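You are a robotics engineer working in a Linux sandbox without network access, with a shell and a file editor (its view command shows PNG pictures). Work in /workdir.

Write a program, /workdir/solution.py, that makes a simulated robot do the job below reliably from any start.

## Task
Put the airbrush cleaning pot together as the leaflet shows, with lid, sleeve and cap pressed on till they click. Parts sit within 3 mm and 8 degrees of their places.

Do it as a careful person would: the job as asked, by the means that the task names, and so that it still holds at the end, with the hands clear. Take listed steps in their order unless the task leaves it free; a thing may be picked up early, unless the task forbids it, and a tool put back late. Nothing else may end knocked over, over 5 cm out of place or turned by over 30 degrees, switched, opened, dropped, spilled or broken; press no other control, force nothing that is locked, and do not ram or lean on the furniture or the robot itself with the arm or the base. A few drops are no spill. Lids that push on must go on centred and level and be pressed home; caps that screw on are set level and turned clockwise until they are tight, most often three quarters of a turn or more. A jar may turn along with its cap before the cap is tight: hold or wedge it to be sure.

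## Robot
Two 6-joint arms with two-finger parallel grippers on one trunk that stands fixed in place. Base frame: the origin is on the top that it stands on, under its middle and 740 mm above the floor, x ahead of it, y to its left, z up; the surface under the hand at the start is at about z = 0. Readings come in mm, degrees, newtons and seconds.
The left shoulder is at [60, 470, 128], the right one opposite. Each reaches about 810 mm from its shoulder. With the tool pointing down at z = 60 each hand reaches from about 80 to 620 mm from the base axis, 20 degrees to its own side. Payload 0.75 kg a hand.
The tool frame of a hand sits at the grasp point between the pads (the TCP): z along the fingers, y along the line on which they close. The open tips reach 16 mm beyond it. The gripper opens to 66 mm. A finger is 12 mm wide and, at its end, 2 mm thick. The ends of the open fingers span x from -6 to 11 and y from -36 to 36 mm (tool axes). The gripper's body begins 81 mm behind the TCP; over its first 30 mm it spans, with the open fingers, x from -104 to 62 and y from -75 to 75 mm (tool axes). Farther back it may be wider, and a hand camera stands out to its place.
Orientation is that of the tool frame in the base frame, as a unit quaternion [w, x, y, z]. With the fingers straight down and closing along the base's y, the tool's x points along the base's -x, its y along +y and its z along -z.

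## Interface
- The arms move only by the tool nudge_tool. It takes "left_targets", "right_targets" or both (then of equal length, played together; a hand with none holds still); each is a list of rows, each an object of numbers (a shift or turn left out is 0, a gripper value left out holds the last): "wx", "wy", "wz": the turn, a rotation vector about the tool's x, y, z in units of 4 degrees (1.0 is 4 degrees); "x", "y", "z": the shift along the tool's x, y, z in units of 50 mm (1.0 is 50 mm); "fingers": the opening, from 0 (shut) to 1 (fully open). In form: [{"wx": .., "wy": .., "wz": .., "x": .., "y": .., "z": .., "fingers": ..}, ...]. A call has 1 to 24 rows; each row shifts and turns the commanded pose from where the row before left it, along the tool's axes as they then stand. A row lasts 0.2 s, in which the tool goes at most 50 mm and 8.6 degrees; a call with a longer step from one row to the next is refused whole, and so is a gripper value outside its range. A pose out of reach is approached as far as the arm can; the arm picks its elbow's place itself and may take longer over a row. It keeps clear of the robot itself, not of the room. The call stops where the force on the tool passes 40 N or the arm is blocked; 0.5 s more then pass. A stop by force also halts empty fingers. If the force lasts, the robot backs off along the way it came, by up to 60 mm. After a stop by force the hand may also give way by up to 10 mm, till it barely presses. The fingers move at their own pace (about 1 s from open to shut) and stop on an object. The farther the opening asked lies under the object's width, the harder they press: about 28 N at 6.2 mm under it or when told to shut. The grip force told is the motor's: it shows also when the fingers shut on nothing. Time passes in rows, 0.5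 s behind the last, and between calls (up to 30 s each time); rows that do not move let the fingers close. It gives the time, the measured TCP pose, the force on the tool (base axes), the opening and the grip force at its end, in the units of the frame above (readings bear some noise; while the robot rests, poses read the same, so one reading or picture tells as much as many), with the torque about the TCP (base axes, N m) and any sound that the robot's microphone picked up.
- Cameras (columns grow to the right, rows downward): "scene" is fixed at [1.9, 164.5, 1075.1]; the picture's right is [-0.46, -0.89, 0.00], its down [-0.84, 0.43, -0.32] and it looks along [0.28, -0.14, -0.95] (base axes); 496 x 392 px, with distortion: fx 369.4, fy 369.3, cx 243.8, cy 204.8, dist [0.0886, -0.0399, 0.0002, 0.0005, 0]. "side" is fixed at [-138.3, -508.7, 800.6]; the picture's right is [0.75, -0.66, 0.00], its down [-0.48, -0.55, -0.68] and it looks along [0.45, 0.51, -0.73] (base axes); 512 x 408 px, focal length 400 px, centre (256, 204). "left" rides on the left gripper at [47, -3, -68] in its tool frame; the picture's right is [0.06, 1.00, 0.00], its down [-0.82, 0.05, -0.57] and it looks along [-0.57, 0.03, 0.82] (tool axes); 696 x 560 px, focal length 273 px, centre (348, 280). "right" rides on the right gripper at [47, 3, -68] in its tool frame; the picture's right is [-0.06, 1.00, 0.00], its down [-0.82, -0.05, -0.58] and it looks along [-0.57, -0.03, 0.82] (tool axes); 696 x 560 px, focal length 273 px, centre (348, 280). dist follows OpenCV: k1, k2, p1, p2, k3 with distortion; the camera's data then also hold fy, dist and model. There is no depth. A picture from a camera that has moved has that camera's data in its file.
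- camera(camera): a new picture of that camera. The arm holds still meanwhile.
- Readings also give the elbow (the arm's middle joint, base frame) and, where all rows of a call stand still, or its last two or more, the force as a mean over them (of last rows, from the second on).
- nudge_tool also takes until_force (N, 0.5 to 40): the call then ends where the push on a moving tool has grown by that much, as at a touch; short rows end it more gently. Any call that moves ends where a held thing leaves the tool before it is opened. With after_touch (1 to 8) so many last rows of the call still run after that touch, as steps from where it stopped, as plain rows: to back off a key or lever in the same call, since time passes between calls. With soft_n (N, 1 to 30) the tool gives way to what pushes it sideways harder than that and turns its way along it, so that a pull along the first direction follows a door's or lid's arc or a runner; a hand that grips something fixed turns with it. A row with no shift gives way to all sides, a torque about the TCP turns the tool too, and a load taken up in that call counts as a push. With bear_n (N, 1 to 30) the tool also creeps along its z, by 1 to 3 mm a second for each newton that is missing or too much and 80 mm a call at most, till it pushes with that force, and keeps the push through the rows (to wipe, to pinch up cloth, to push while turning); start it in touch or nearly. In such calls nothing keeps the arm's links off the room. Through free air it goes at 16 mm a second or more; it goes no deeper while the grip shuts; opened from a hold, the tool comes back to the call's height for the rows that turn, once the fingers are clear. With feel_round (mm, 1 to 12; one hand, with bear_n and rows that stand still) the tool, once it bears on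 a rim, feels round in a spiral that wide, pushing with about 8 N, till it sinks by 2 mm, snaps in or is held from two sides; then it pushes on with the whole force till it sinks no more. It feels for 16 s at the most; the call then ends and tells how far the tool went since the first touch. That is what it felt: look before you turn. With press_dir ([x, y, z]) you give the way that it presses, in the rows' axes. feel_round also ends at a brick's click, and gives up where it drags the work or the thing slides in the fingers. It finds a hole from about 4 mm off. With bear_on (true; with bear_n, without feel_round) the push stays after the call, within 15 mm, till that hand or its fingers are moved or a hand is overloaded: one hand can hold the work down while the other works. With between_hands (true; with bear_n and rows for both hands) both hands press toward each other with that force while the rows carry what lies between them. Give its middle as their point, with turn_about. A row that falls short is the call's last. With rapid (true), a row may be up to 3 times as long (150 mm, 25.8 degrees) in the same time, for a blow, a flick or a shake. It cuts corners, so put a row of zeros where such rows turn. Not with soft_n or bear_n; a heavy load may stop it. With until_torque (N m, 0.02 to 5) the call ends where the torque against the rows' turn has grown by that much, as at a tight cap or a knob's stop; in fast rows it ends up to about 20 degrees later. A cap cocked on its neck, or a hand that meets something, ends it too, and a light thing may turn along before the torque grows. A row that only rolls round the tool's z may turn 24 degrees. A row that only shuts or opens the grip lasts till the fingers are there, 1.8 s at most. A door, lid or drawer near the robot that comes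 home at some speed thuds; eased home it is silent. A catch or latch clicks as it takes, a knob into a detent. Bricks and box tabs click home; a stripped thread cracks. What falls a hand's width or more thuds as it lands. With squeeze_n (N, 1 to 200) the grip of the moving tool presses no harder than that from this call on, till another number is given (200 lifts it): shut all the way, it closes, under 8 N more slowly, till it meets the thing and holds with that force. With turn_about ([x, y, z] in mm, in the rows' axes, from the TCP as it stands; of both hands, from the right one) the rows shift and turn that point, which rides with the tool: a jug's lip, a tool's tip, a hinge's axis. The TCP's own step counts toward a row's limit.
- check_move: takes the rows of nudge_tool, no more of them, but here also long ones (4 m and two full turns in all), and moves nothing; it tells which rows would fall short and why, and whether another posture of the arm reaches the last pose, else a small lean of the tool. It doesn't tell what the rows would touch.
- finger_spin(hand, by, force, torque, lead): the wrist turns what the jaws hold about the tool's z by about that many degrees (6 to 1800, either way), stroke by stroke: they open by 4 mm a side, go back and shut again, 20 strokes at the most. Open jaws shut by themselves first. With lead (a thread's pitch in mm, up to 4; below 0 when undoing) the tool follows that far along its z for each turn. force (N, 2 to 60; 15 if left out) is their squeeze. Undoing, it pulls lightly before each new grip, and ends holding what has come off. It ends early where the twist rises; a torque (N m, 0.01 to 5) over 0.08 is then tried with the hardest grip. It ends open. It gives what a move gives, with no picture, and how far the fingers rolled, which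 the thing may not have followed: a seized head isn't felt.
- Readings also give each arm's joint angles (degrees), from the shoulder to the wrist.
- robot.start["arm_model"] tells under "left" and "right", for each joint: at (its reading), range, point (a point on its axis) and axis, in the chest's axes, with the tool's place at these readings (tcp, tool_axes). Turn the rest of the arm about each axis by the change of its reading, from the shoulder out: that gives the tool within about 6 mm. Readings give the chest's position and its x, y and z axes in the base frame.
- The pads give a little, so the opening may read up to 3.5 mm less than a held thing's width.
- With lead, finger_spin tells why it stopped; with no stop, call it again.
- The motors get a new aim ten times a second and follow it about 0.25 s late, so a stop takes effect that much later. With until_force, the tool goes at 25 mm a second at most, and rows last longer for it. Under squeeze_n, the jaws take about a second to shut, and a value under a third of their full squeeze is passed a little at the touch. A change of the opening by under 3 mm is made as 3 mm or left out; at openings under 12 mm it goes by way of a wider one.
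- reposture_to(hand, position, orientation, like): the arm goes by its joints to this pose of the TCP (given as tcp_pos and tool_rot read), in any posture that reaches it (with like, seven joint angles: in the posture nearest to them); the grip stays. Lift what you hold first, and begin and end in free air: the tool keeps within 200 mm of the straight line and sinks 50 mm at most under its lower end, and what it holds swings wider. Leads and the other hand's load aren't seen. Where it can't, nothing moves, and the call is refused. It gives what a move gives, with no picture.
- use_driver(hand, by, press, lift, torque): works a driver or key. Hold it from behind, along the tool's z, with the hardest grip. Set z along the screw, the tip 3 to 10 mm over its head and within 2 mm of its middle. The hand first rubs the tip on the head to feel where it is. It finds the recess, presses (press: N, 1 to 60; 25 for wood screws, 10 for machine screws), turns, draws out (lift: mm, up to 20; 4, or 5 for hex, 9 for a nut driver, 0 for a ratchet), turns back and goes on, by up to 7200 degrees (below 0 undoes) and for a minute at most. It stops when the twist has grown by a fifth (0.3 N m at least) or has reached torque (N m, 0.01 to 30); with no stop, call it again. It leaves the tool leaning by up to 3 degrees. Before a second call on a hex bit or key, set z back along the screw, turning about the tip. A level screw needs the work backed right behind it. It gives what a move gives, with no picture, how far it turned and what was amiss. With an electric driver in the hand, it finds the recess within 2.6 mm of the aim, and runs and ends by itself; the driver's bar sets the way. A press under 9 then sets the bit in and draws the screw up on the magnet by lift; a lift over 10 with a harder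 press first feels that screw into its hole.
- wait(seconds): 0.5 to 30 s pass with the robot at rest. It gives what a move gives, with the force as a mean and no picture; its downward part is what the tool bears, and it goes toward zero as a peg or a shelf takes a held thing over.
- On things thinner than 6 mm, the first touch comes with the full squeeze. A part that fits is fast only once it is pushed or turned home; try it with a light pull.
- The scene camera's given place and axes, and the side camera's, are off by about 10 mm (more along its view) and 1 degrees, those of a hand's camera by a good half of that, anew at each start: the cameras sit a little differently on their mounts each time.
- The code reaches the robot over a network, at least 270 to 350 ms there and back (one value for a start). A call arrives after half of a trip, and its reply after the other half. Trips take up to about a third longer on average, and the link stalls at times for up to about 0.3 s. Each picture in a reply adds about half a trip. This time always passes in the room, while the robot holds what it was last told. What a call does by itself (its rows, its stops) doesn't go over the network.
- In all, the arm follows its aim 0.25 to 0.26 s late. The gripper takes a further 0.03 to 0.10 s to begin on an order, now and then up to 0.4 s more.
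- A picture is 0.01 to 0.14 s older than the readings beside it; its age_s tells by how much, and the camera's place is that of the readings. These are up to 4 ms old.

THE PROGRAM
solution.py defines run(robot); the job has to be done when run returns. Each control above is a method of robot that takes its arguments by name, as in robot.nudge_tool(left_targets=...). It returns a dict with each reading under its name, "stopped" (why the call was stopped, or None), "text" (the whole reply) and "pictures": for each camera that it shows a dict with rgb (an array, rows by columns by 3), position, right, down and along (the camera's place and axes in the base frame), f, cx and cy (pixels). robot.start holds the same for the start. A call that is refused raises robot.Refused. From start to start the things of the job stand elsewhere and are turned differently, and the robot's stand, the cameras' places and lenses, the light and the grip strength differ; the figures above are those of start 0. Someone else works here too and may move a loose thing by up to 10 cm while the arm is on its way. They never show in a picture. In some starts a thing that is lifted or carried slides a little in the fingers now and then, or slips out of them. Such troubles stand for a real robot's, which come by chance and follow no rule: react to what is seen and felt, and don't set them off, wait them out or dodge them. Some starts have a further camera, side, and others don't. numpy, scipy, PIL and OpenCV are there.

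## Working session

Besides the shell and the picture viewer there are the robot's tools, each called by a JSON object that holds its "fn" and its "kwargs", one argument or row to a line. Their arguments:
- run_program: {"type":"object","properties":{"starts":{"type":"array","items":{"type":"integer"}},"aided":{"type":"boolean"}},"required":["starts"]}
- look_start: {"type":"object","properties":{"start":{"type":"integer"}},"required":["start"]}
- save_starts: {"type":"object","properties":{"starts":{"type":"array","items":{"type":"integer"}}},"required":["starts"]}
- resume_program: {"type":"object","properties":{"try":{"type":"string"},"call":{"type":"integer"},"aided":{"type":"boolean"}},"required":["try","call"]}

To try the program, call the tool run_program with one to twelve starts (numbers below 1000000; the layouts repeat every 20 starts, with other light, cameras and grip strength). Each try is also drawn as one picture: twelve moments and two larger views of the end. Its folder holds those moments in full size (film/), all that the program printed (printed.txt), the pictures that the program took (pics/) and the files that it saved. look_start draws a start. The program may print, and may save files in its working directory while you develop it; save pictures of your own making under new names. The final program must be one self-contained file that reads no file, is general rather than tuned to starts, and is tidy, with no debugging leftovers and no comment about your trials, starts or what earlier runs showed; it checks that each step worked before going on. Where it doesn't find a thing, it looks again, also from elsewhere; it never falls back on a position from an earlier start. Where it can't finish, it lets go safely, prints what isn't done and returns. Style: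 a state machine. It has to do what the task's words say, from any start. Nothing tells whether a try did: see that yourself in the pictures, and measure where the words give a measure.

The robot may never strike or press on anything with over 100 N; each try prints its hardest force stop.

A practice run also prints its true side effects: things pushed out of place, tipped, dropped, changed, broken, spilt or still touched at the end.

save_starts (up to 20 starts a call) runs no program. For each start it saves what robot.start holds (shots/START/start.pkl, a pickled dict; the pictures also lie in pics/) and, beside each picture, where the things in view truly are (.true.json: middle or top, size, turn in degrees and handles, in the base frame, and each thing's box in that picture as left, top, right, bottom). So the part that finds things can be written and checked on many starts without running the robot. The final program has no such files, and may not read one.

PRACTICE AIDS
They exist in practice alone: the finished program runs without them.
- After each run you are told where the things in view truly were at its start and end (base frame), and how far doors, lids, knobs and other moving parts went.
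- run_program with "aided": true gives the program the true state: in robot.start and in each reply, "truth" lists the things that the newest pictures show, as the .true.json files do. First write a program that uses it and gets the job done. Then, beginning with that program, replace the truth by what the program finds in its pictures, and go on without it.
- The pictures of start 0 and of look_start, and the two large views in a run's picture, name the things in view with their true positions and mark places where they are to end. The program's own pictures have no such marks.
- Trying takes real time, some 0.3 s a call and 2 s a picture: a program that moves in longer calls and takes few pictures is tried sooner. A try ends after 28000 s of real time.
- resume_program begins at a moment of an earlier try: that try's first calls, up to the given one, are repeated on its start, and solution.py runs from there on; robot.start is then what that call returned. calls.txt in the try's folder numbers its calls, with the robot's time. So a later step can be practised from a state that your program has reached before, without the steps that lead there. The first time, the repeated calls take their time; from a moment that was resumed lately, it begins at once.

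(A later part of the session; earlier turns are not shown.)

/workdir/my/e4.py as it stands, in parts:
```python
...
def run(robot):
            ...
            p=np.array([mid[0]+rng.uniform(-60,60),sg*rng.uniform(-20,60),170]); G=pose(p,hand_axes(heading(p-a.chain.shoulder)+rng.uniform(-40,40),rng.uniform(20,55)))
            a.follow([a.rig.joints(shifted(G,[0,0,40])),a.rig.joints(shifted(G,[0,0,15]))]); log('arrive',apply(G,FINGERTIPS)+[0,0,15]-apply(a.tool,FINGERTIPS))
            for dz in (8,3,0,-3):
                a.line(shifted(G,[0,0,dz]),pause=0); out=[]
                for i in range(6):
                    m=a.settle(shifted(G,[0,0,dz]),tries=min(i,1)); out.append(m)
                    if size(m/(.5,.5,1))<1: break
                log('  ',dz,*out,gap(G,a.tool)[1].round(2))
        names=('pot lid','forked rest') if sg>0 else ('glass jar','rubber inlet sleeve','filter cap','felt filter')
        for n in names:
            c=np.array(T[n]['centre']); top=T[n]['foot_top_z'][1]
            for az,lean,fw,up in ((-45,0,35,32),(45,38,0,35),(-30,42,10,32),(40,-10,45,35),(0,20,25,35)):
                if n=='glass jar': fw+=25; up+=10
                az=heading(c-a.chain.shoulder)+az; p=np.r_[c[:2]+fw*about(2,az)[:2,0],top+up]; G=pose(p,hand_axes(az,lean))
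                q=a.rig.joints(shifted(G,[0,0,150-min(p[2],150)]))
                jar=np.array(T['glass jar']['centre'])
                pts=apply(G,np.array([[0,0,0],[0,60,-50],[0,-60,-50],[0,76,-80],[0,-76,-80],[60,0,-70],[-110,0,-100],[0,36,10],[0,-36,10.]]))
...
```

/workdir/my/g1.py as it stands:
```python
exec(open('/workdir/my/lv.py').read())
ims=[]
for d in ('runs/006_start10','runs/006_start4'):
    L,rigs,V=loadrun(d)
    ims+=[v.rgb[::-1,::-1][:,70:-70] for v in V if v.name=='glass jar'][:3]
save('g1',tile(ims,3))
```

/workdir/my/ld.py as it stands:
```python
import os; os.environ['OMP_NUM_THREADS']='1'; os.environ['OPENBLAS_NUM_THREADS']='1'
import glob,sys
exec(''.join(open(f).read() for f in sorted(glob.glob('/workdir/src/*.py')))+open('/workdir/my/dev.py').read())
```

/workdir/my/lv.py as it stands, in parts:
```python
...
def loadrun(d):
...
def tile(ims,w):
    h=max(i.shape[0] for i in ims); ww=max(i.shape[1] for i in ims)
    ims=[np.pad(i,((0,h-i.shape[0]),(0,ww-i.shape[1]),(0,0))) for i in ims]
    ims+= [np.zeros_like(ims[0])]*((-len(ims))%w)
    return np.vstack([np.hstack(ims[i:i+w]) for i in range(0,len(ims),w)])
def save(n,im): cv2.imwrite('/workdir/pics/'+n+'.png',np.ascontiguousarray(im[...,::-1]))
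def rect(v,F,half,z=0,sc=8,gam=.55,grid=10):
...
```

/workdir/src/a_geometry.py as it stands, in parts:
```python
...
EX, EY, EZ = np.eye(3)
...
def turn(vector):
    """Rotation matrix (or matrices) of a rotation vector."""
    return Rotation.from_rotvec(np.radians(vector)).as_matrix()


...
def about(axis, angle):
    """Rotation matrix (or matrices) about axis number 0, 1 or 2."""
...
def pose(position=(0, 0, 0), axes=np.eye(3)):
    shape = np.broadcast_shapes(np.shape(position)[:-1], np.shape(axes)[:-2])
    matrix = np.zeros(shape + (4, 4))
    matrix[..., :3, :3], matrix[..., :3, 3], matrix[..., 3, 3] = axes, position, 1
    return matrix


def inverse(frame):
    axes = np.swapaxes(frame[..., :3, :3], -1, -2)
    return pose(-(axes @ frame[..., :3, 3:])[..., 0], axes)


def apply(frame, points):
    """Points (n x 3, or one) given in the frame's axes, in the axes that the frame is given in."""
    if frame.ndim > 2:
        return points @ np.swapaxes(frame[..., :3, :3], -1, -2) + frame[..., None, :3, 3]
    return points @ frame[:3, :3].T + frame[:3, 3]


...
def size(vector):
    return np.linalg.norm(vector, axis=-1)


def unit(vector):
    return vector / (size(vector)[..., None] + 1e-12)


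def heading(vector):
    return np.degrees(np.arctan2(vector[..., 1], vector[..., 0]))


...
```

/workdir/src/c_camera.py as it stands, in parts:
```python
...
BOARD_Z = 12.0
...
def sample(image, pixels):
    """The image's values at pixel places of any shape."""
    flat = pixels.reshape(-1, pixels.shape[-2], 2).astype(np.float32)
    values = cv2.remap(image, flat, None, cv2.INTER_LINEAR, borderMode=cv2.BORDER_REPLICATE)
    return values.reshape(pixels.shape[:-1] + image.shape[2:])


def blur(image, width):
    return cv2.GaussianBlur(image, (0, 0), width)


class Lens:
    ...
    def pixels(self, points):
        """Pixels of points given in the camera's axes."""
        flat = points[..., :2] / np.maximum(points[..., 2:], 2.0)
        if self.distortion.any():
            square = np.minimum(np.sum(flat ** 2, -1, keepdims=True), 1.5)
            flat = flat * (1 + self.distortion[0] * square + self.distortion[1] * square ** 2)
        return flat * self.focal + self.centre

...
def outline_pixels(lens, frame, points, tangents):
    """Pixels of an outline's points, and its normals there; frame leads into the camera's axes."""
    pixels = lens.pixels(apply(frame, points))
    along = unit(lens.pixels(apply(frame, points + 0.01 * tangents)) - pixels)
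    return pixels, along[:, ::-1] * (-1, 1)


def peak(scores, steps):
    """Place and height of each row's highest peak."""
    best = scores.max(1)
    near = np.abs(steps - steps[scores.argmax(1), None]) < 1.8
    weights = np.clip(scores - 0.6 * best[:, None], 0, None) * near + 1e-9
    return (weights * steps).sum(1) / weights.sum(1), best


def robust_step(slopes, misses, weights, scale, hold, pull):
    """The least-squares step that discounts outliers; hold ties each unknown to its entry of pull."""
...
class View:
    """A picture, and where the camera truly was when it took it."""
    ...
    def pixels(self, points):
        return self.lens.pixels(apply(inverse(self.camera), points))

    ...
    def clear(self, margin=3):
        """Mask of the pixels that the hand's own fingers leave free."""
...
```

View /workdir/pics/g1.png

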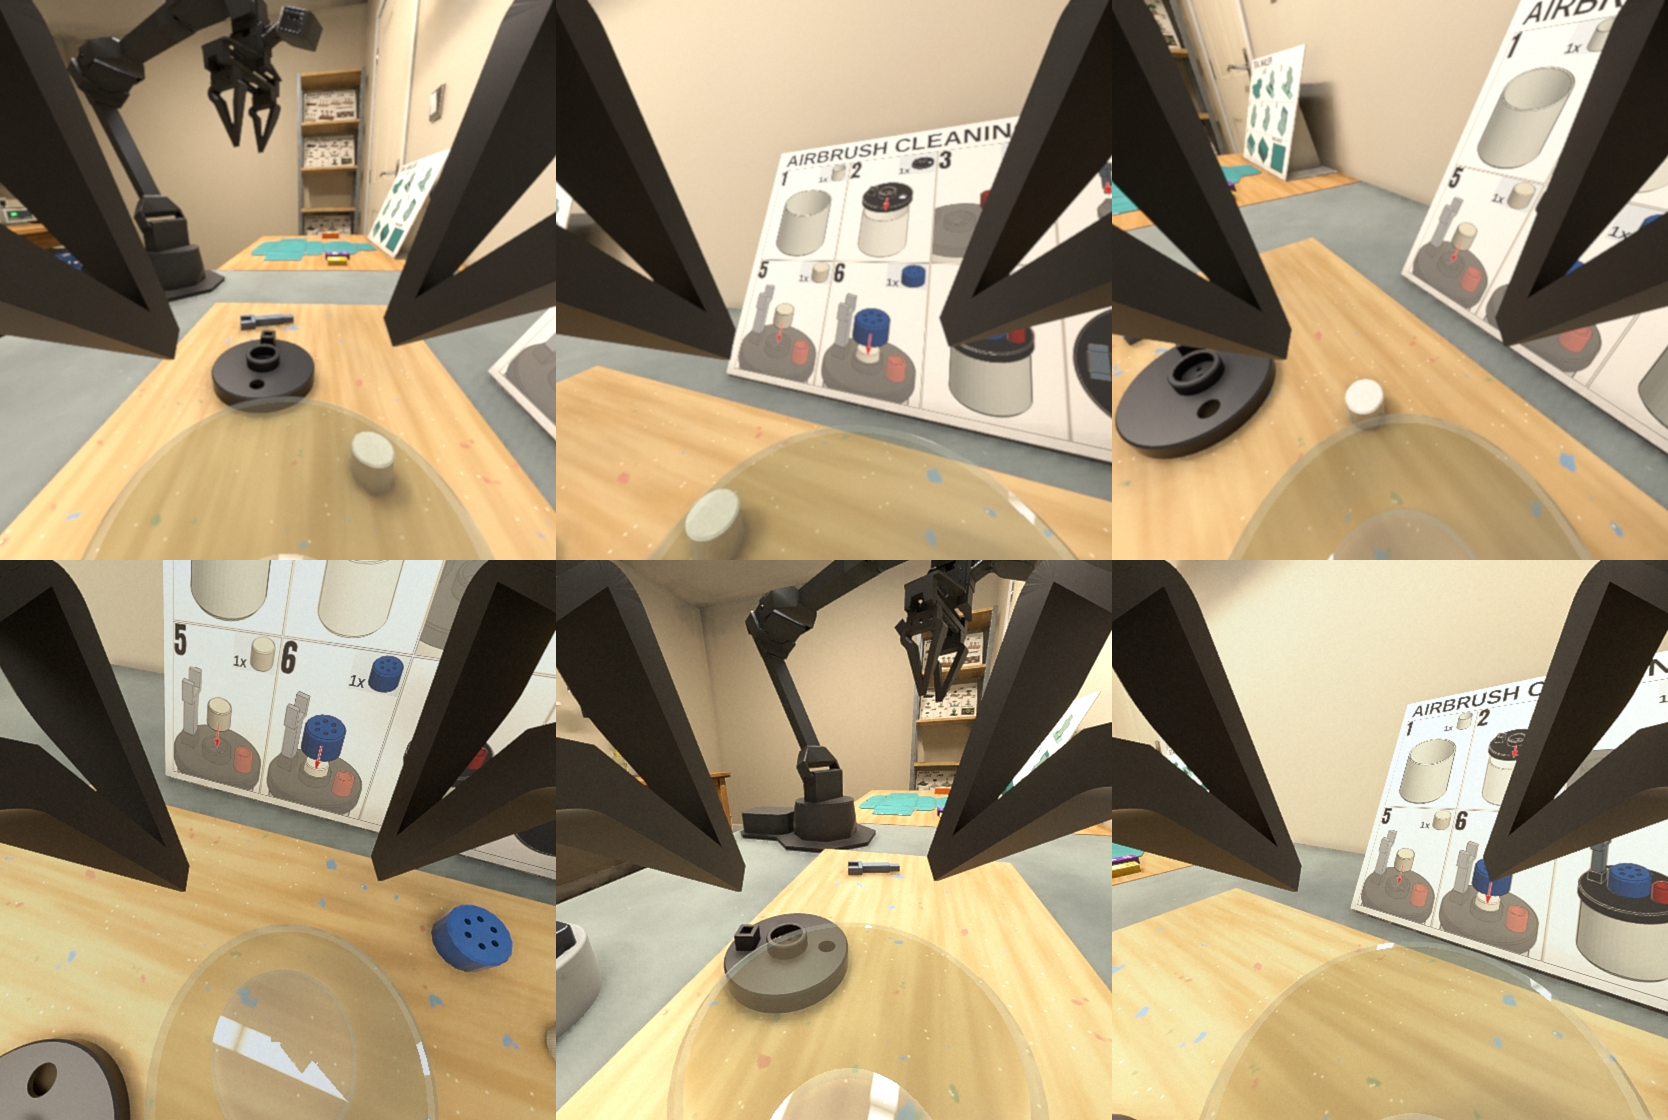

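```bash
cd /workdir && cat > my/shp.py <<'EOF'
class Round:
    def __init__(self, profile, x=0.0, hollow=False, sharp=()):
        self.radii, self.heights = np.array(profile, float).T
        self.centre, self.hollow = np.array([x, 0.0, 0.0]), hollow
        rings = []
        for index, (radius, height) in enumerate(profile):
            axes = about(2, np.linspace(0, 360, COUNT or int(14 + 1.6 * radius), endpoint=False))
            rings.append(np.c_[self.centre + axes[..., 0] * radius + EZ * height, axes[..., 1],
                               np.full(len(axes), index in sharp)])
        self.rings = np.vstack(rings)
    def holds(self, points, margin):
        radius = np.interp(points[..., 2], self.heights, self.radii)
        return ((np.hypot(points[..., 0] - self.centre[0], points[..., 1]) < radius + margin)
                & (points[..., 2] > self.heights[0] - margin) & (points[..., 2] < self.heights[-1] + margin))
    def edges(self, eye):
        heights = np.linspace(self.heights[0], self.heights[-1], 16)[1:-1]
        radii = np.interp(heights, self.heights, self.radii)
        spread = np.degrees(np.arccos(np.minimum(radii / size((eye - self.centre)[:2]), 1)))
        sides = [np.c_[self.centre + about(2, heading(eye - self.centre) + way * spread)[..., 0] * radii[:, None]
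                       + EZ * heights[:, None], np.tile([0, 0, 1, 0], (len(heights), 1))] for way in (-1, 1)]
        return np.vstack([self.rings] + ([] if self.hollow else sides))
class Block:
    def __init__(self, half, low, high, x=0.0, y=0.0, hollow=False, sharp=False):
        self.centre, self.half = np.array([x, y, (low + high) / 2]), np.array([*half, (high - low) / 2])
        self.hollow = hollow
        lines = []
        for axis, first, second in itertools.product(range(3), (-1, 1), (-1, 1)):
            for share in np.linspace(-1, 1, 4 + (4 if COUNT else int(self.half[axis] / 1.5)))[1:-1]:
                corner = np.roll([share, first, second], axis)
                lines.append(np.r_[self.centre + corner * self.half, np.eye(3)[axis], sharp and corner[2] == 1])
        self.lines = np.array(lines)
    def holds(self, points, margin):
        return (np.abs(points - self.centre) < self.half + margin).all(-1)
    def edges(self, eye):
        return self.lines
class Shape:
    STEPS = np.r_[0.6, 1.2, np.arange(2, 60, 1.7)]
    def __init__(self, *pieces):
        self.pieces = pieces
    def holds(self, points, margin=0.0):
        solid = np.zeros(points.shape[:-1], bool)
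        for piece in self.pieces:
            solid = solid & ~piece.holds(points, -margin) if piece.hollow else solid | piece.holds(points, margin)
        return solid
    def edges(self, eye): return np.vstack([piece.edges(eye) for piece in self.pieces])
    def shown(self, eye, edges):
        points = edges[:, :3]
        rays = unit(eye - points)[:, None]
        hidden = self.holds(points[:, None] + self.STEPS[:, None] * rays, -0.08).any(1)
        crease = self.holds(points[:, None] - self.STEPS[:3, None] * rays, -0.02).any(1)
        backed = self.holds(points[:, None] - self.STEPS[3:, None] * rays, -0.02).any(1)
        return ~hidden & ((edges[:, 6] > 0) | ~crease & ~backed)
COUNT=48
def lid(R=48.5,h=14,c=1,r0=14.5,rb=15.4,cb=1.2,ri=12.3,xs=-32,so=7.5,si=4.7,xh=31,rh=6.8,hs=28,H=28):
    return Shape(Round([(R,0),(R,h-c),(R-c,h)]),Round([(r0,h),(r0,H-4),(rb,H-3.9),(rb,H-cb),(rb-cb,H)]),Block((so,so),h,hs,xs,sharp=True),
      Round([(ri,h),(ri,H)],hollow=True,sharp=[1]),Block((si,si),h,hs,xs,hollow=True,sharp=True),Round([(rh,0),(rh,h)],xh,hollow=True,sharp=[1]))
def sleeve(r=6.5,c=1.2,cz=1.5,h=10,R=9.25,H=27,ct=.6): return Shape(Round([(r-c,0),(r,cz),(r,h)]),Round([(R,h),(R,H-ct),(R-ct,H)],sharp=[0]))
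def felt(R=12,c=.8,cb=.8,H=20): return Shape(Round([(R-cb,0),(R,cb),(R,H-c),(R-c,H)]))
def cap(R=19.3,c=1.3,H=24): return Shape(Round([(R,0),(R,H-c),(R-c,H)]))
def rest(p=4.4,hp=12,s=5.5,hs=52,hb=57,w=13,t=6,H=72,yp=10.7,wp=2.2,tp=5.5):
    return Shape(Block((p,p),0,hp),Block((s,s),hp,hs),Block((t,w),hs,hb),Block((tp,wp),hb,H,0,yp),Block((tp,wp),hb,H,0,-yp))
def jar(R=44,ri=41,H=90): return Shape(Round([(R,0),(R,H)],sharp=[1]),Round([(ri,4),(ri,H)],hollow=True,sharp=[1]))
def measure(img,px,nm,reach):
    steps=np.arange(-reach-.75,reach+.8,.25); pr=sample(img,px[:,None]+steps[:,None]*nm[:,None])
    d=size(pr[:,6:]-pr[:,:-6]); o,s=peak(d,steps[3:-3]); return o,s/(size(pr.mean(1))+30)
EOF
cat > my/g2.py <<'EOF'
exec(open('/workdir/my/lv.py').read()); exec(open('/workdir/my/shp.py').read())
import inspect
runs=[loadrun(d) for d in ('runs/006_start10','runs/006_start4')]
def truthpose(t,H):
    A=about(2,t['yaw'])@about(1,t['tilt']); return pose(np.array(t['centre'])-A[:,2]*H/2,A)
def fit(name,fn,H,fixed=(),init={}):
    sig=inspect.signature(fn).parameters; keys=[k for k in sig if k not in fixed]; base={k:sig[k].default for k in sig}|init
    sets=[]
    for L,rigs,V in runs:
        vs=[v for v in V if v.name==name]; t=L['truth'][name]
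        if not vs or (name=='pot lid' and L is runs[1][0]): continue
        F=truthpose(t,H)
        sets.append([vs,F])
    th=np.array([base[k] for k in keys],float); th0=th.copy(); n=len(keys); D=np.zeros((len(sets),6))
    def P(i,d): F=sets[i][1]; c=apply(F,EZ*H/2); return pose(c+d[:3],turn(d[3:]))@pose(-c)@F
    for it,reach in enumerate((12,10,8,6,5,4,3,3,2,2,2,2)):
        mk=lambda th:fn(**(base|dict(zip(keys,th)))); S=mk(th); SS=[mk(th+e*.01) for e in np.eye(n)]
        J=[];M=[];W=[];show=[]
        for i,(vs,_) in enumerate(sets):
            for v in vs:
                F=P(i,D[i]); G=inverse(v.camera)@F; eye=inverse(G)[:3,3]; E=S.edges(eye); ok=S.shown(eye,E)
                px,nm=outline_pixels(v.lens,G,E[:,:3],E[:,3:6]); ok&=sample(v.clear(4),px[None])[0]>0
                px,nm=px[ok],nm[ok]; o,s=measure(blur(v.rgb.astype(np.float32),.6),px,nm,reach)
                j=np.zeros((len(px),n+D.size))
                for k in range(n): j[:,k]=np.sum((v.lens.pixels(apply(G,SS[k].edges(eye)[ok,:3]))-px)*nm,1)/.01
                for k in range(6): j[:,n+6*i+k]=np.sum((v.pixels(apply(P(i,D[i]+np.eye(6)[k]*.01),E[ok,:3]))-px)*nm,1)/.01
                J.append(j);M.append(o);W.append(np.clip(s/.1,0,1)); show.append((v,px,o,nm,apply(F,EZ*H/2)))
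        hold=np.r_[np.full(n,100 if it<3 else .3),np.tile([.05,.05,.3,2,2,.05],len(sets))]
        st=robust_step(np.vstack(J),np.concatenate(M),np.concatenate(W),reach/6,hold,np.r_[th0-th,-D.ravel()]); th+=st[:n]; D+=st[n:].reshape(-1,6)
    print(name,{k:round(float(x),2) for k,x in zip(keys,th)},np.median(abs(np.concatenate(M))));print(D)
    ims=[]
    for v,px,o,nm,c in show:
        lo=px.min(0)-8; sc=400/(px.max(0)+8-lo).max(); A=np.c_[np.eye(2)*sc,-lo*sc]
        im=cv2.warpAffine((255*(v.rgb/255)**.6).astype(np.uint8),A,(400,400),flags=cv2.INTER_CUBIC)
        for p,oo in zip((px-lo)*sc,o): cv2.circle(im,tuple(np.round(p).astype(int)),1,(0,255,0) if abs(oo)<.6 else (255,0,255),-1)
        ims.append(im[::-1,::-1])
    return ims
ims=fit('pot lid',lid,28,fixed=('r0',))[:5]+fit('forked rest',rest,72)[:5]+fit('rubber inlet sleeve',sleeve,27)[3:8]+fit('filter cap',cap,24)[2:4]+fit('felt filter',felt,20)[:2]+fit('glass jar',jar,90,fixed=('H',))[3:4]
save('g1',tile(ims,5))
EOF
python my/g2.py
```

```text
pot lid {'R': 48.37, 'h': 11.98, 'c': 1.48, 'rb': 15.4, 'cb': 1.2, 'ri': 12.69, 'xs': -31.94, 'so': 7.53, 'si': 4.69, 'xh': 31.47, 'rh': 6.88, 'hs': 26.01, 'H': 22.97} 0.12019476667130499
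[[-1.19  0.7   2.04  0.03  0.06  0.16]]
forked rest {'p': 4.24, 'hp': 14.22, 's': 5.63, 'hs': 51.97, 'hb': 56.24, 'w': 12.51, 't': 5.76, 'H': 71.35, 'yp': 10.46, 'wp': 2.08, 'tp': 5.7} 0.3217737005092086
[[-2.53 -0.05  0.1   0.03 -0.12  0.21]
 [-0.17 -0.14  0.02 -0.11 -0.05  0.84]]
rubber inlet sleeve {'r': 6.3, 'c': -1.3, 'cz': 2.52, 'h': 8.08, 'R': 9.37, 'H': 27.38, 'ct': 2.02} 0.7254193146164472
[[  0.34   0.13   0.13  -0.2   -0.18 -43.97]
 [  0.49  -2.8   -0.59   0.05   0.14   9.06]]
filter cap {'R': 19.39, 'c': 2.44, 'H': 24.79} 0.39414654565775487
[[ 0.39  1.12 -0.37  0.12 -0.2   0.11]
 [ 2.33  2.16 -0.21  0.11 -0.04 17.73]]
felt filter {'R': 12.21, 'c': 1.12, 'cb': -0.01, 'H': 19.09} 0.1523448834887697
[[ 3.21  1.78  1.    0.06 -0.02 61.81]]
glass jar {'R': 44.35, 'ri': 41.39} 0.7123800527834337
[[-0.67  0.61 -0.68  0.31 -0.22  0.21]
 [ 1.41 -1.22  1.51 -0.79 -0.27  0.48]]
```

View /workdir/pics/g1.png

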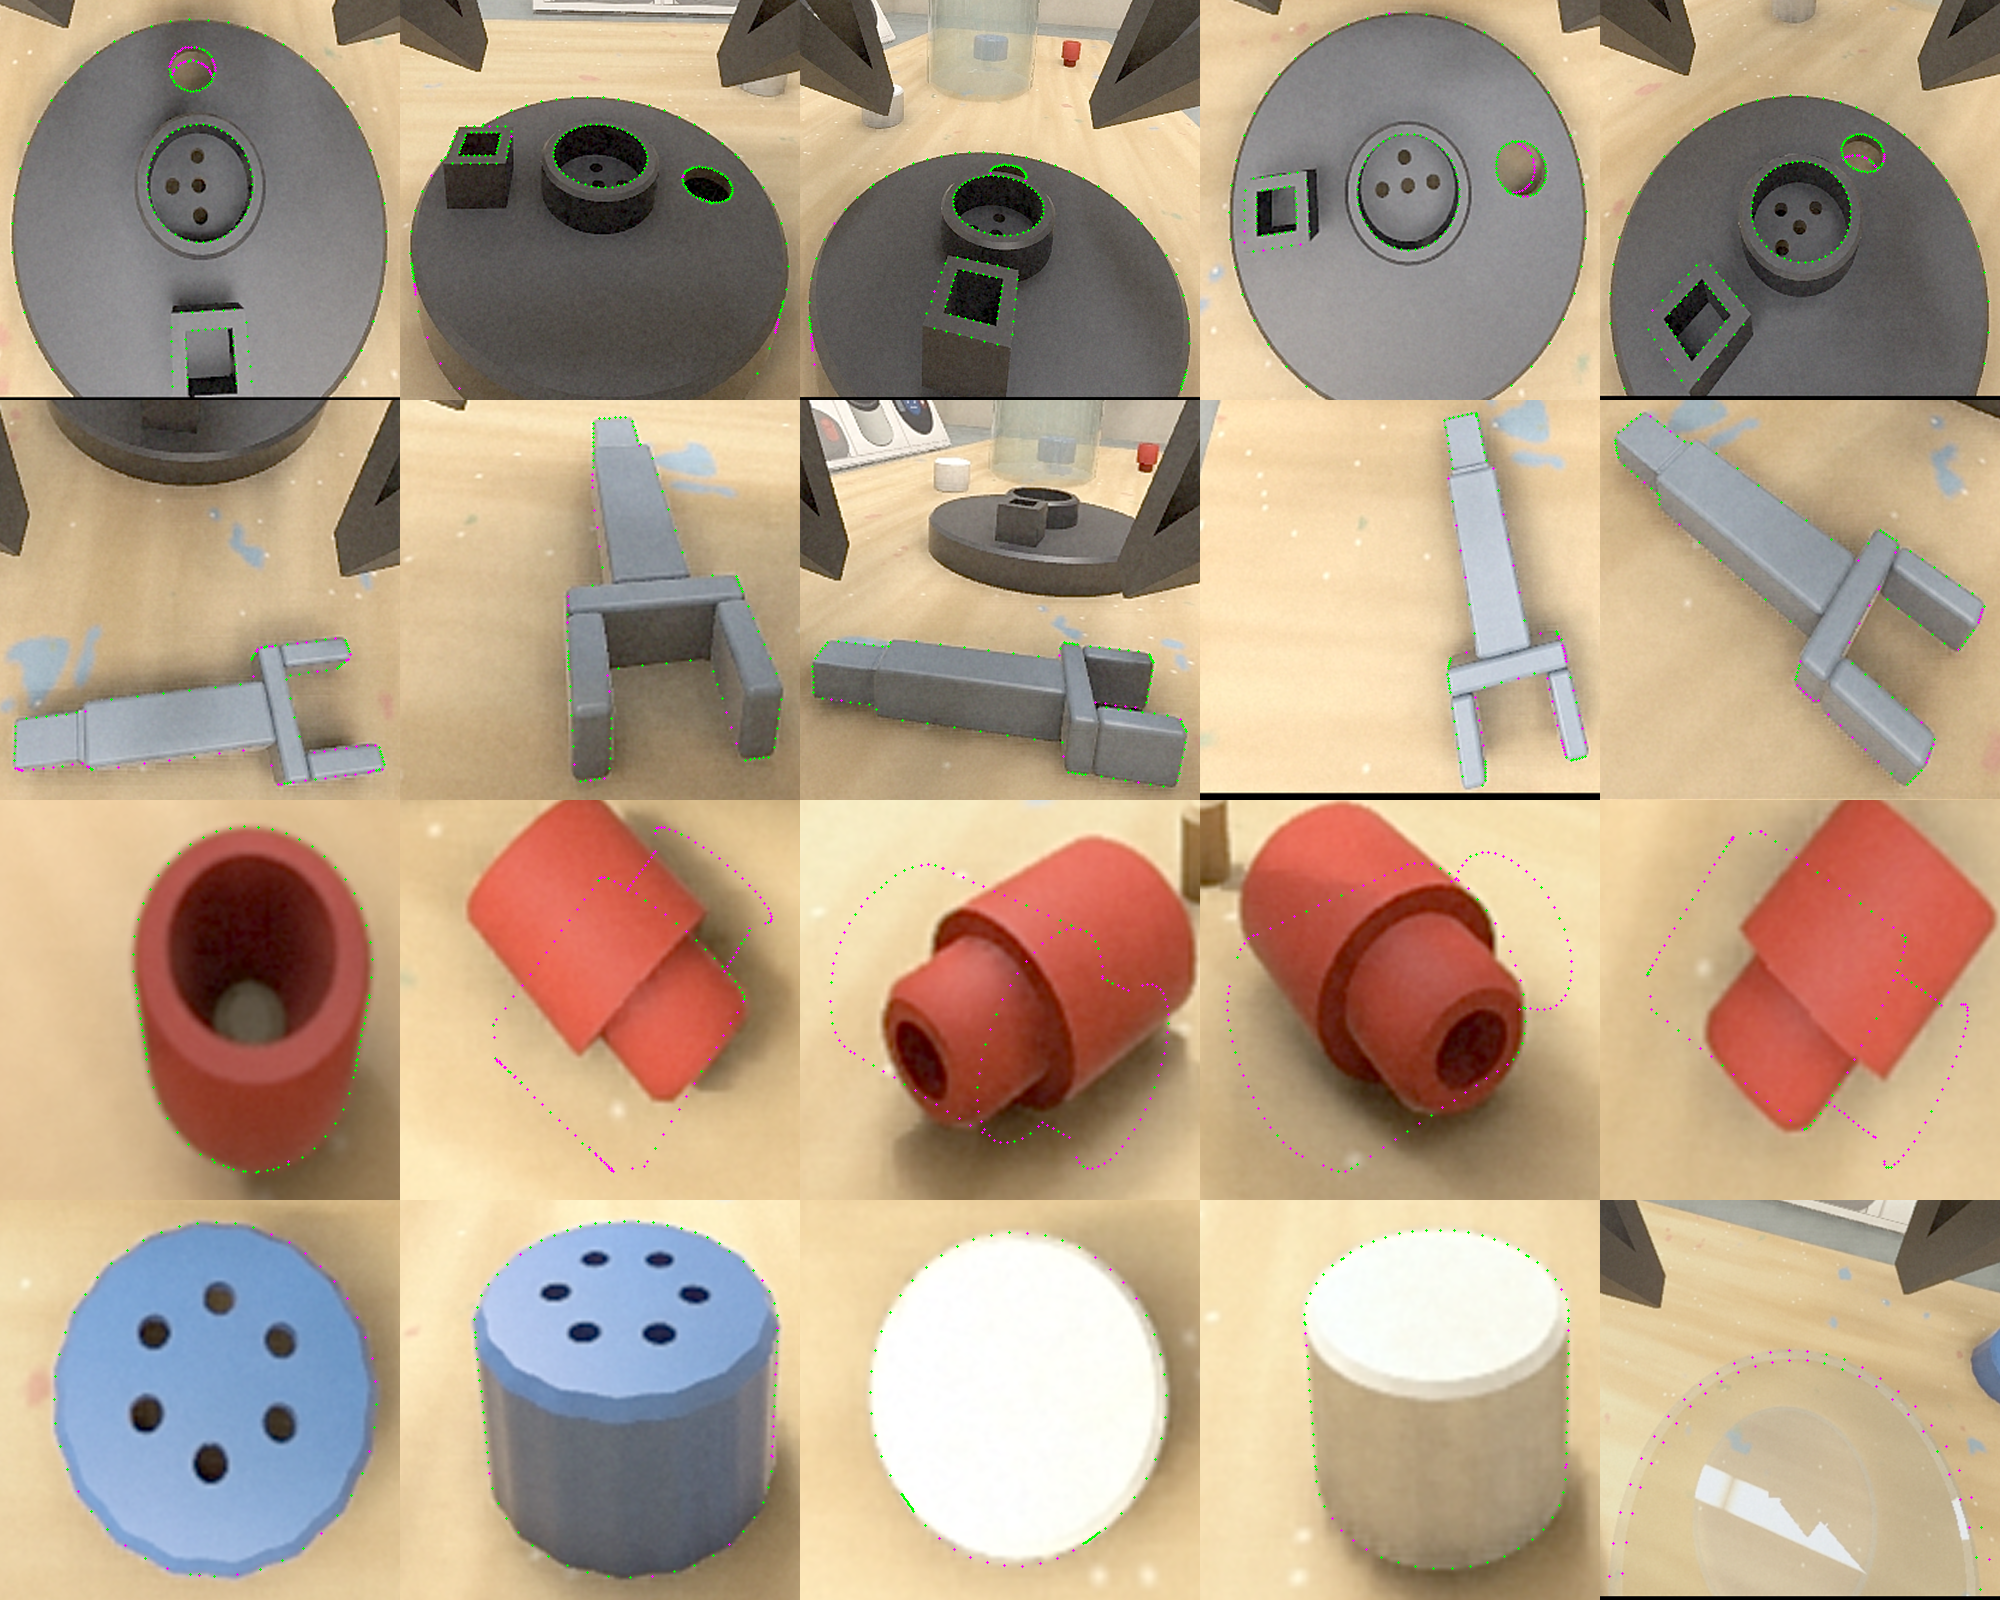

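```bash
cd /workdir && cat > my/g3.py <<'EOF'
src=open('/workdir/my/g2.py').read().split("ims=fit('pot lid'")[0]
exec(src)
print(runs[1][0]['truth']['rubber inlet sleeve'])
tp=truthpose
best=[]
t=runs[1][0]['truth']['rubber inlet sleeve']; y0=t['yaw']
for dy in (90,-90):
    t['yaw']=y0+dy
    best+=fit('rubber inlet sleeve',sleeve,27)[3:8]
ims=best
for (L,rigs,V),off in zip(runs,([-.6,.6,0],[1.4,.5,0])):
    vs=[v for v in V if v.name=='glass jar']; c=np.array(L['truth']['glass jar']['centre'])+off
    ims+=[cv2.resize(rect(v,pose([c[0],c[1],102]),50,0,8,1.3),(400,400),interpolation=cv2.INTER_AREA) for v in vs]
save('g1',tile(ims,5))
EOF
python my/g3.py
```

```text
{'name': 'rubber inlet sleeve', 'centre': [175.0, -136.0, 21.0], 'size': [19.0, 18.0, 27.0], 'yaw': 155.0, 'tilt': 90, 'foot_top_z': [12.0, 30.0]}
rubber inlet sleeve {'r': 9.38, 'c': 0.61, 'cz': 0.89, 'h': 5.8, 'R': 9.4, 'H': 26.88, 'ct': 3.94} 0.22982661311127028
[[  0.35   0.2    2.29   0.05  -0.09 -45.6 ]
 [  2.72   0.7   -0.03   0.11  -0.05   0.52]]
rubber inlet sleeve {'r': 6.7, 'c': 1.26, 'cz': 1.57, 'h': 8.96, 'R': 9.39, 'H': 26.94, 'ct': 0.8} 0.16736629380569332
[[  0.34   0.13  -0.54  -0.16  -0.13 -44.28]
 [  2.77   0.81  -0.04   0.16  -0.07   0.46]]
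```

View /workdir/pics/g1.png

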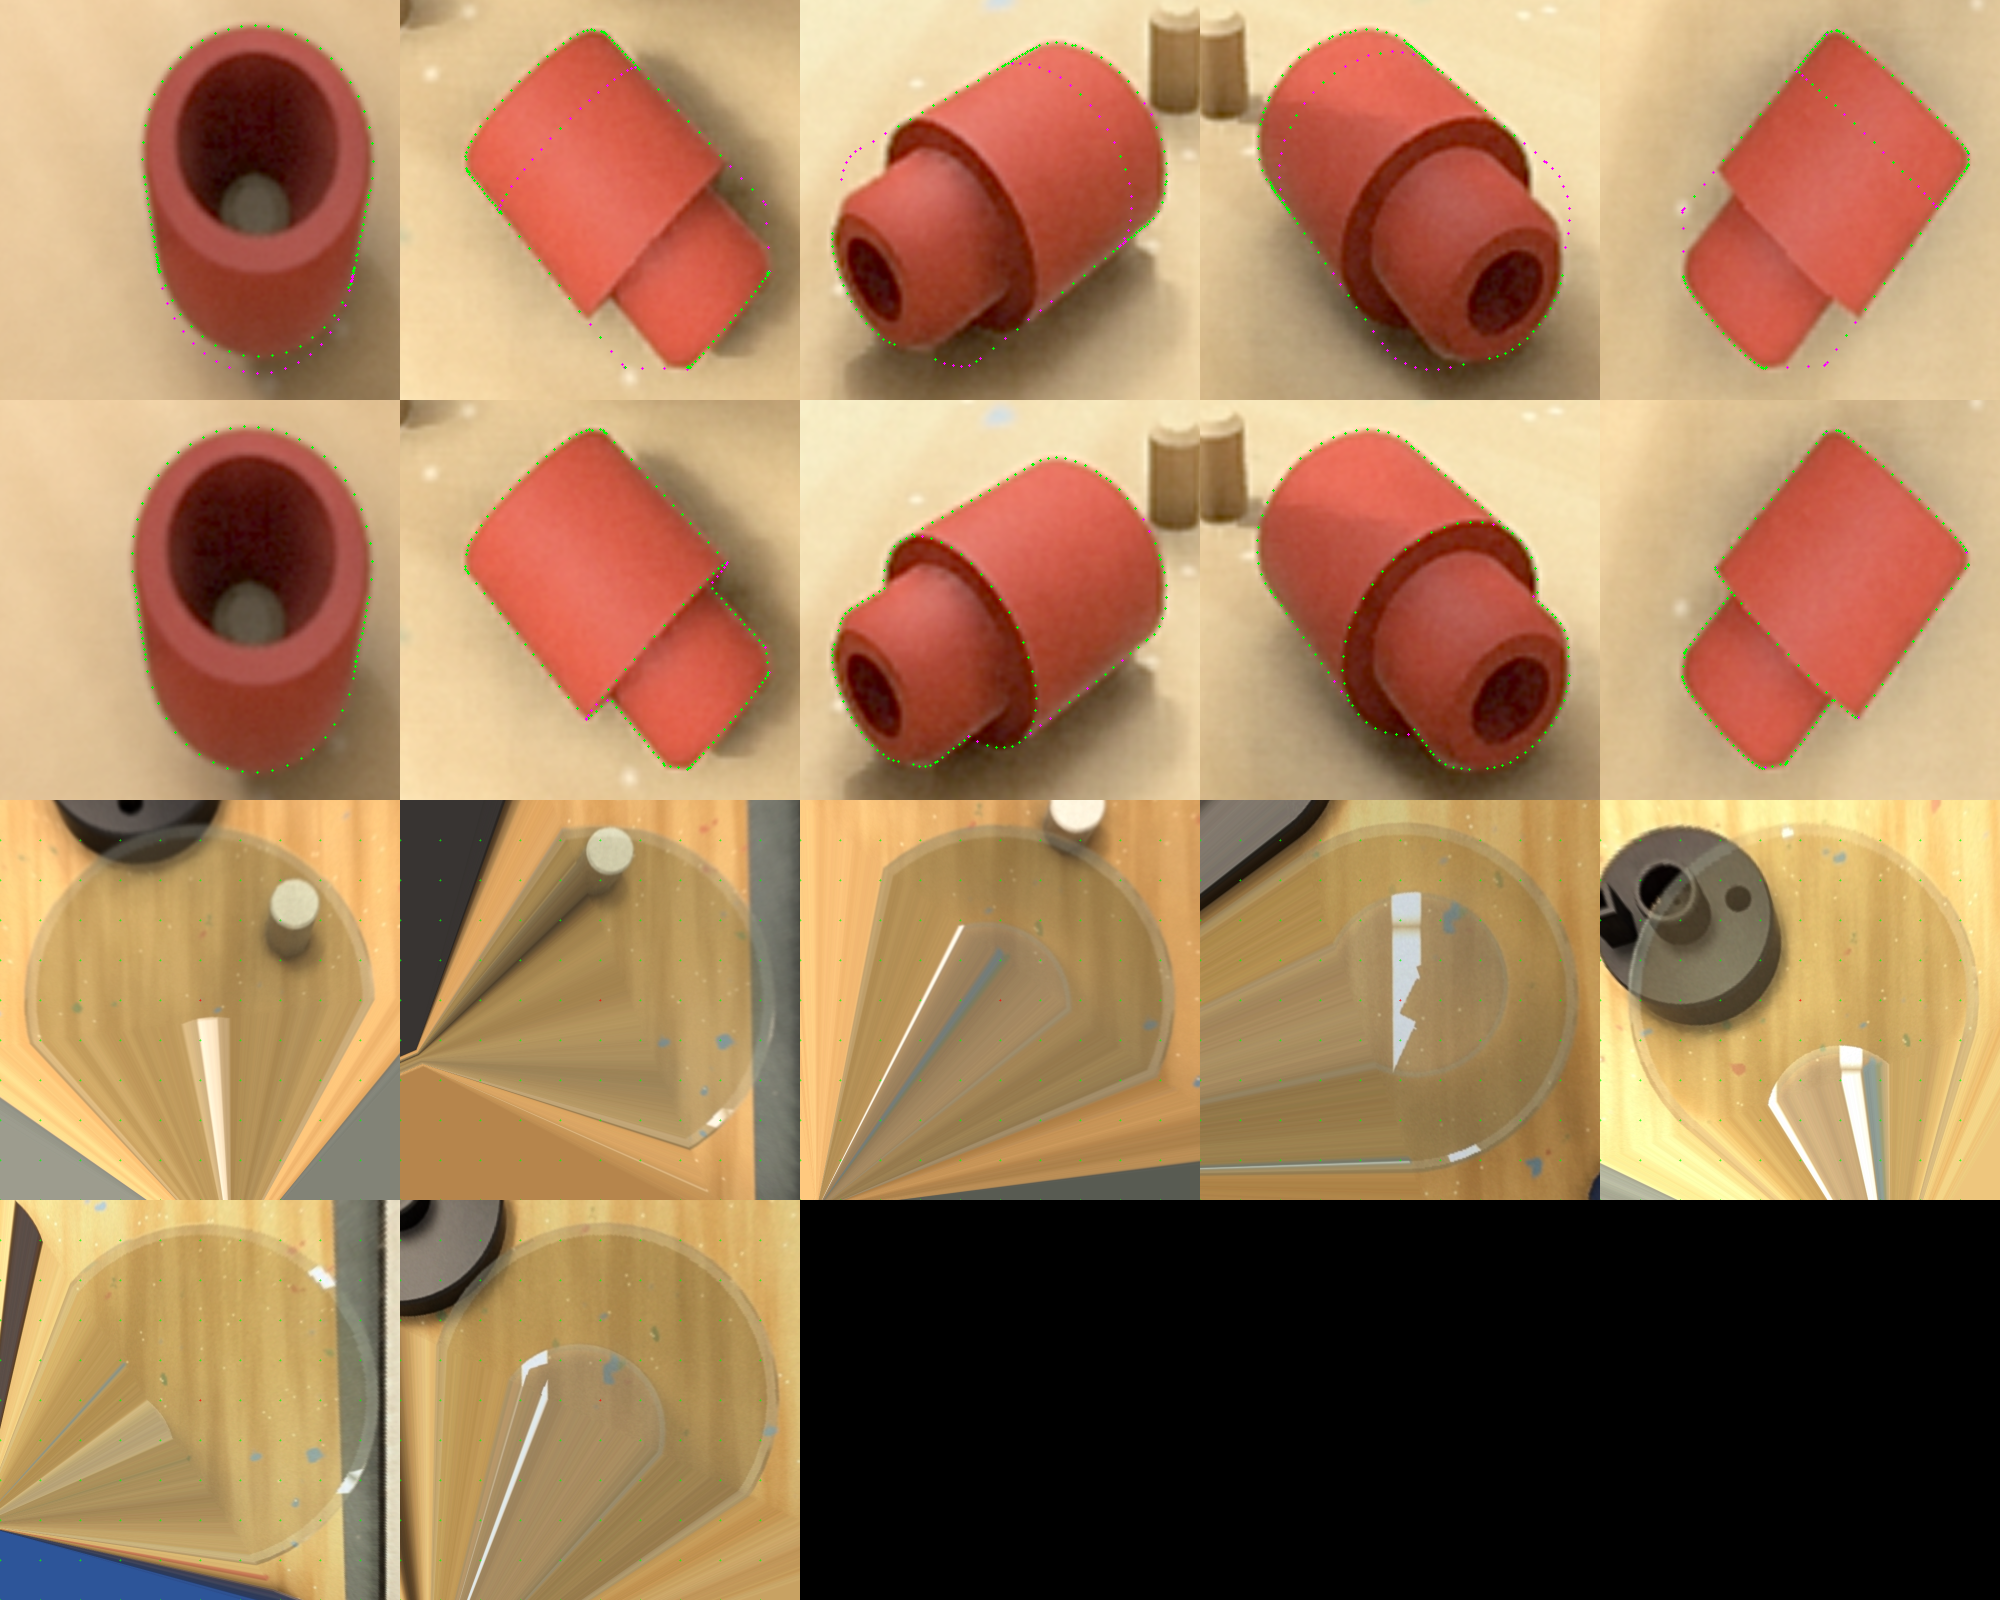

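```bash
cd /workdir
cat > my/b1.py <<'EOF'
exec(open('/workdir/my/lv.py').read())
def find_board(views):
    cells = np.stack(np.meshgrid(np.arange(40, 640, 3.0), np.arange(-480, 480, 3.0), [BOARD_Z], indexing="ij"), -1)[:, :, 0]
    votes=0
    for v in views:
        px=v.pixels(cells); votes=votes+sample(v.wood(),px)
    wood=cv2.morphologyEx((votes>0).astype(np.uint8),cv2.MORPH_OPEN,np.ones((5,5),np.uint8))
    n,lab,st,_=cv2.connectedComponentsWithStats(wood); k=1+st[1:,4].argmax()
    return cv2.minAreaRect(cells[lab==k][:,:2].astype(np.float32)),wood
ims=[]
for s in range(20):
    st=pickle.load(open(f'shots/{s}/start.pkl','rb')); import json
    t=json.load(open(glob.glob(f'shots/{s}/pics/*scene.true.json')[0])); t=t['things'] if isinstance(t,dict) and 'things' in t else t
    b=[x for x in t if x['name']=='work board'][0]
    r,w=find_board([View(st['pictures']['scene'])]); print(s,np.round(r[0]),np.round(r[1]),round(r[2]),b['centre'],b['yaw'],b['size']); ims.append(np.dstack([w*255]*3))
save('g1',tile(ims,5))
EOF
python my/b1.py
```

```text
0 [236. -31.] [682. 283.] 84 [238.0, -20.0, 12.0] -95.0 [680.0, 290.0, 24.0]
1 [365.   3.] [670. 280.] 89 [361.0, 18.0, 12.0] -90.0 [680.0, 290.0, 24.0]
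2 [248.  -8.] [669. 279.] 90 [254.0, -2.0, 12.0] -90.0 [680.0, 290.0, 24.0]
3 [267.  59.] [302. 669.] 1 [255.0, 27.0, 12.0] -88.0 [680.0, 290.0, 24.0]
4 [234.  51.] [278. 659.] 2 [251.0, 29.0, 12.0] -89.0 [680.0, 290.0, 24.0]Traceback (most recent call last):
  File "/workdir/my/b1.py", line 14, in <module>
    b=[x for x in t if x['name']=='work board'][0]
      ~~~~~~~~~~~~~~~~~~~~~~~~~~~~~~~~~~~~~~~~~^^^
IndexError: list index out of range
```

```bash
cd /workdir && sed -i "s/b=\[x for x in t if x\['name'\]=='work board'\]\[0\]/b=([x for x in t+st.get('truth',[]) if x['name']=='work board']+[dict(centre=0,yaw=0,size=0)])[0]/" my/b1.py && python my/b1.py
```

```text
0 [236. -31.] [682. 283.] 84 [238.0, -20.0, 12.0] -95.0 [680.0, 290.0, 24.0]
1 [365.   3.] [670. 280.] 89 [361.0, 18.0, 12.0] -90.0 [680.0, 290.0, 24.0]
2 [248.  -8.] [669. 279.] 90 [254.0, -2.0, 12.0] -90.0 [680.0, 290.0, 24.0]
3 [267.  59.] [302. 669.] 1 [255.0, 27.0, 12.0] -88.0 [680.0, 290.0, 24.0]
4 [234.  51.] [278. 659.] 2 [251.0, 29.0, 12.0] -89.0 [680.0, 290.0, 24.0]
5 [240.  -3.] [654. 273.] 90 0 0 0
6 [344.  -7.] [278. 665.] 4 [330.0, 12.0, 12.0] -87.0 [680.0, 290.0, 24.0]
7 [224.  19.] [277. 663.] 4 0 0 0
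8 [350.  36.] [678. 281.] 87 0 0 0
9 [246.  -5.] [666. 275.] 89 [251.0, -14.0, 12.0] -91.0 [680.0, 290.0, 24.0]
10 [363.   7.] [277. 665.] 2 [351.0, 11.0, 12.0] -89.0 [680.0, 290.0, 24.0]
11 [254.  17.] [285. 677.] 0 [264.0, 34.0, 12.0] -90.0 [680.0, 290.0, 24.0]
12 [267.  11.] [280. 673.] 1 [261.0, -4.0, 12.0] -89.0 [680.0, 290.0, 24.0]
13 [250. -36.] [277. 669.] 2 0 0 0
14 [292. -33.] [275. 662.] 0 [298.0, -45.0, 12.0] -90.0 [680.0, 290.0, 24.0]
15 [291. -35.] [271. 660.] 1 [298.0, -25.0, 12.0] -90.0 [680.0, 290.0, 24.0]
16 [257.   7.] [279. 663.] 0 0 0 0
17 [349.  15.] [276. 660.] 1 [339.0, 22.0, 12.0] -90.0 [680.0, 290.0, 24.0]
18 [336.   6.] [647. 279.] 87 [348.0, 13.0, 12.0] -93.0 [680.0, 290.0, 24.0]
19 [262. -32.] [663. 276.] 90 0 0 0
```

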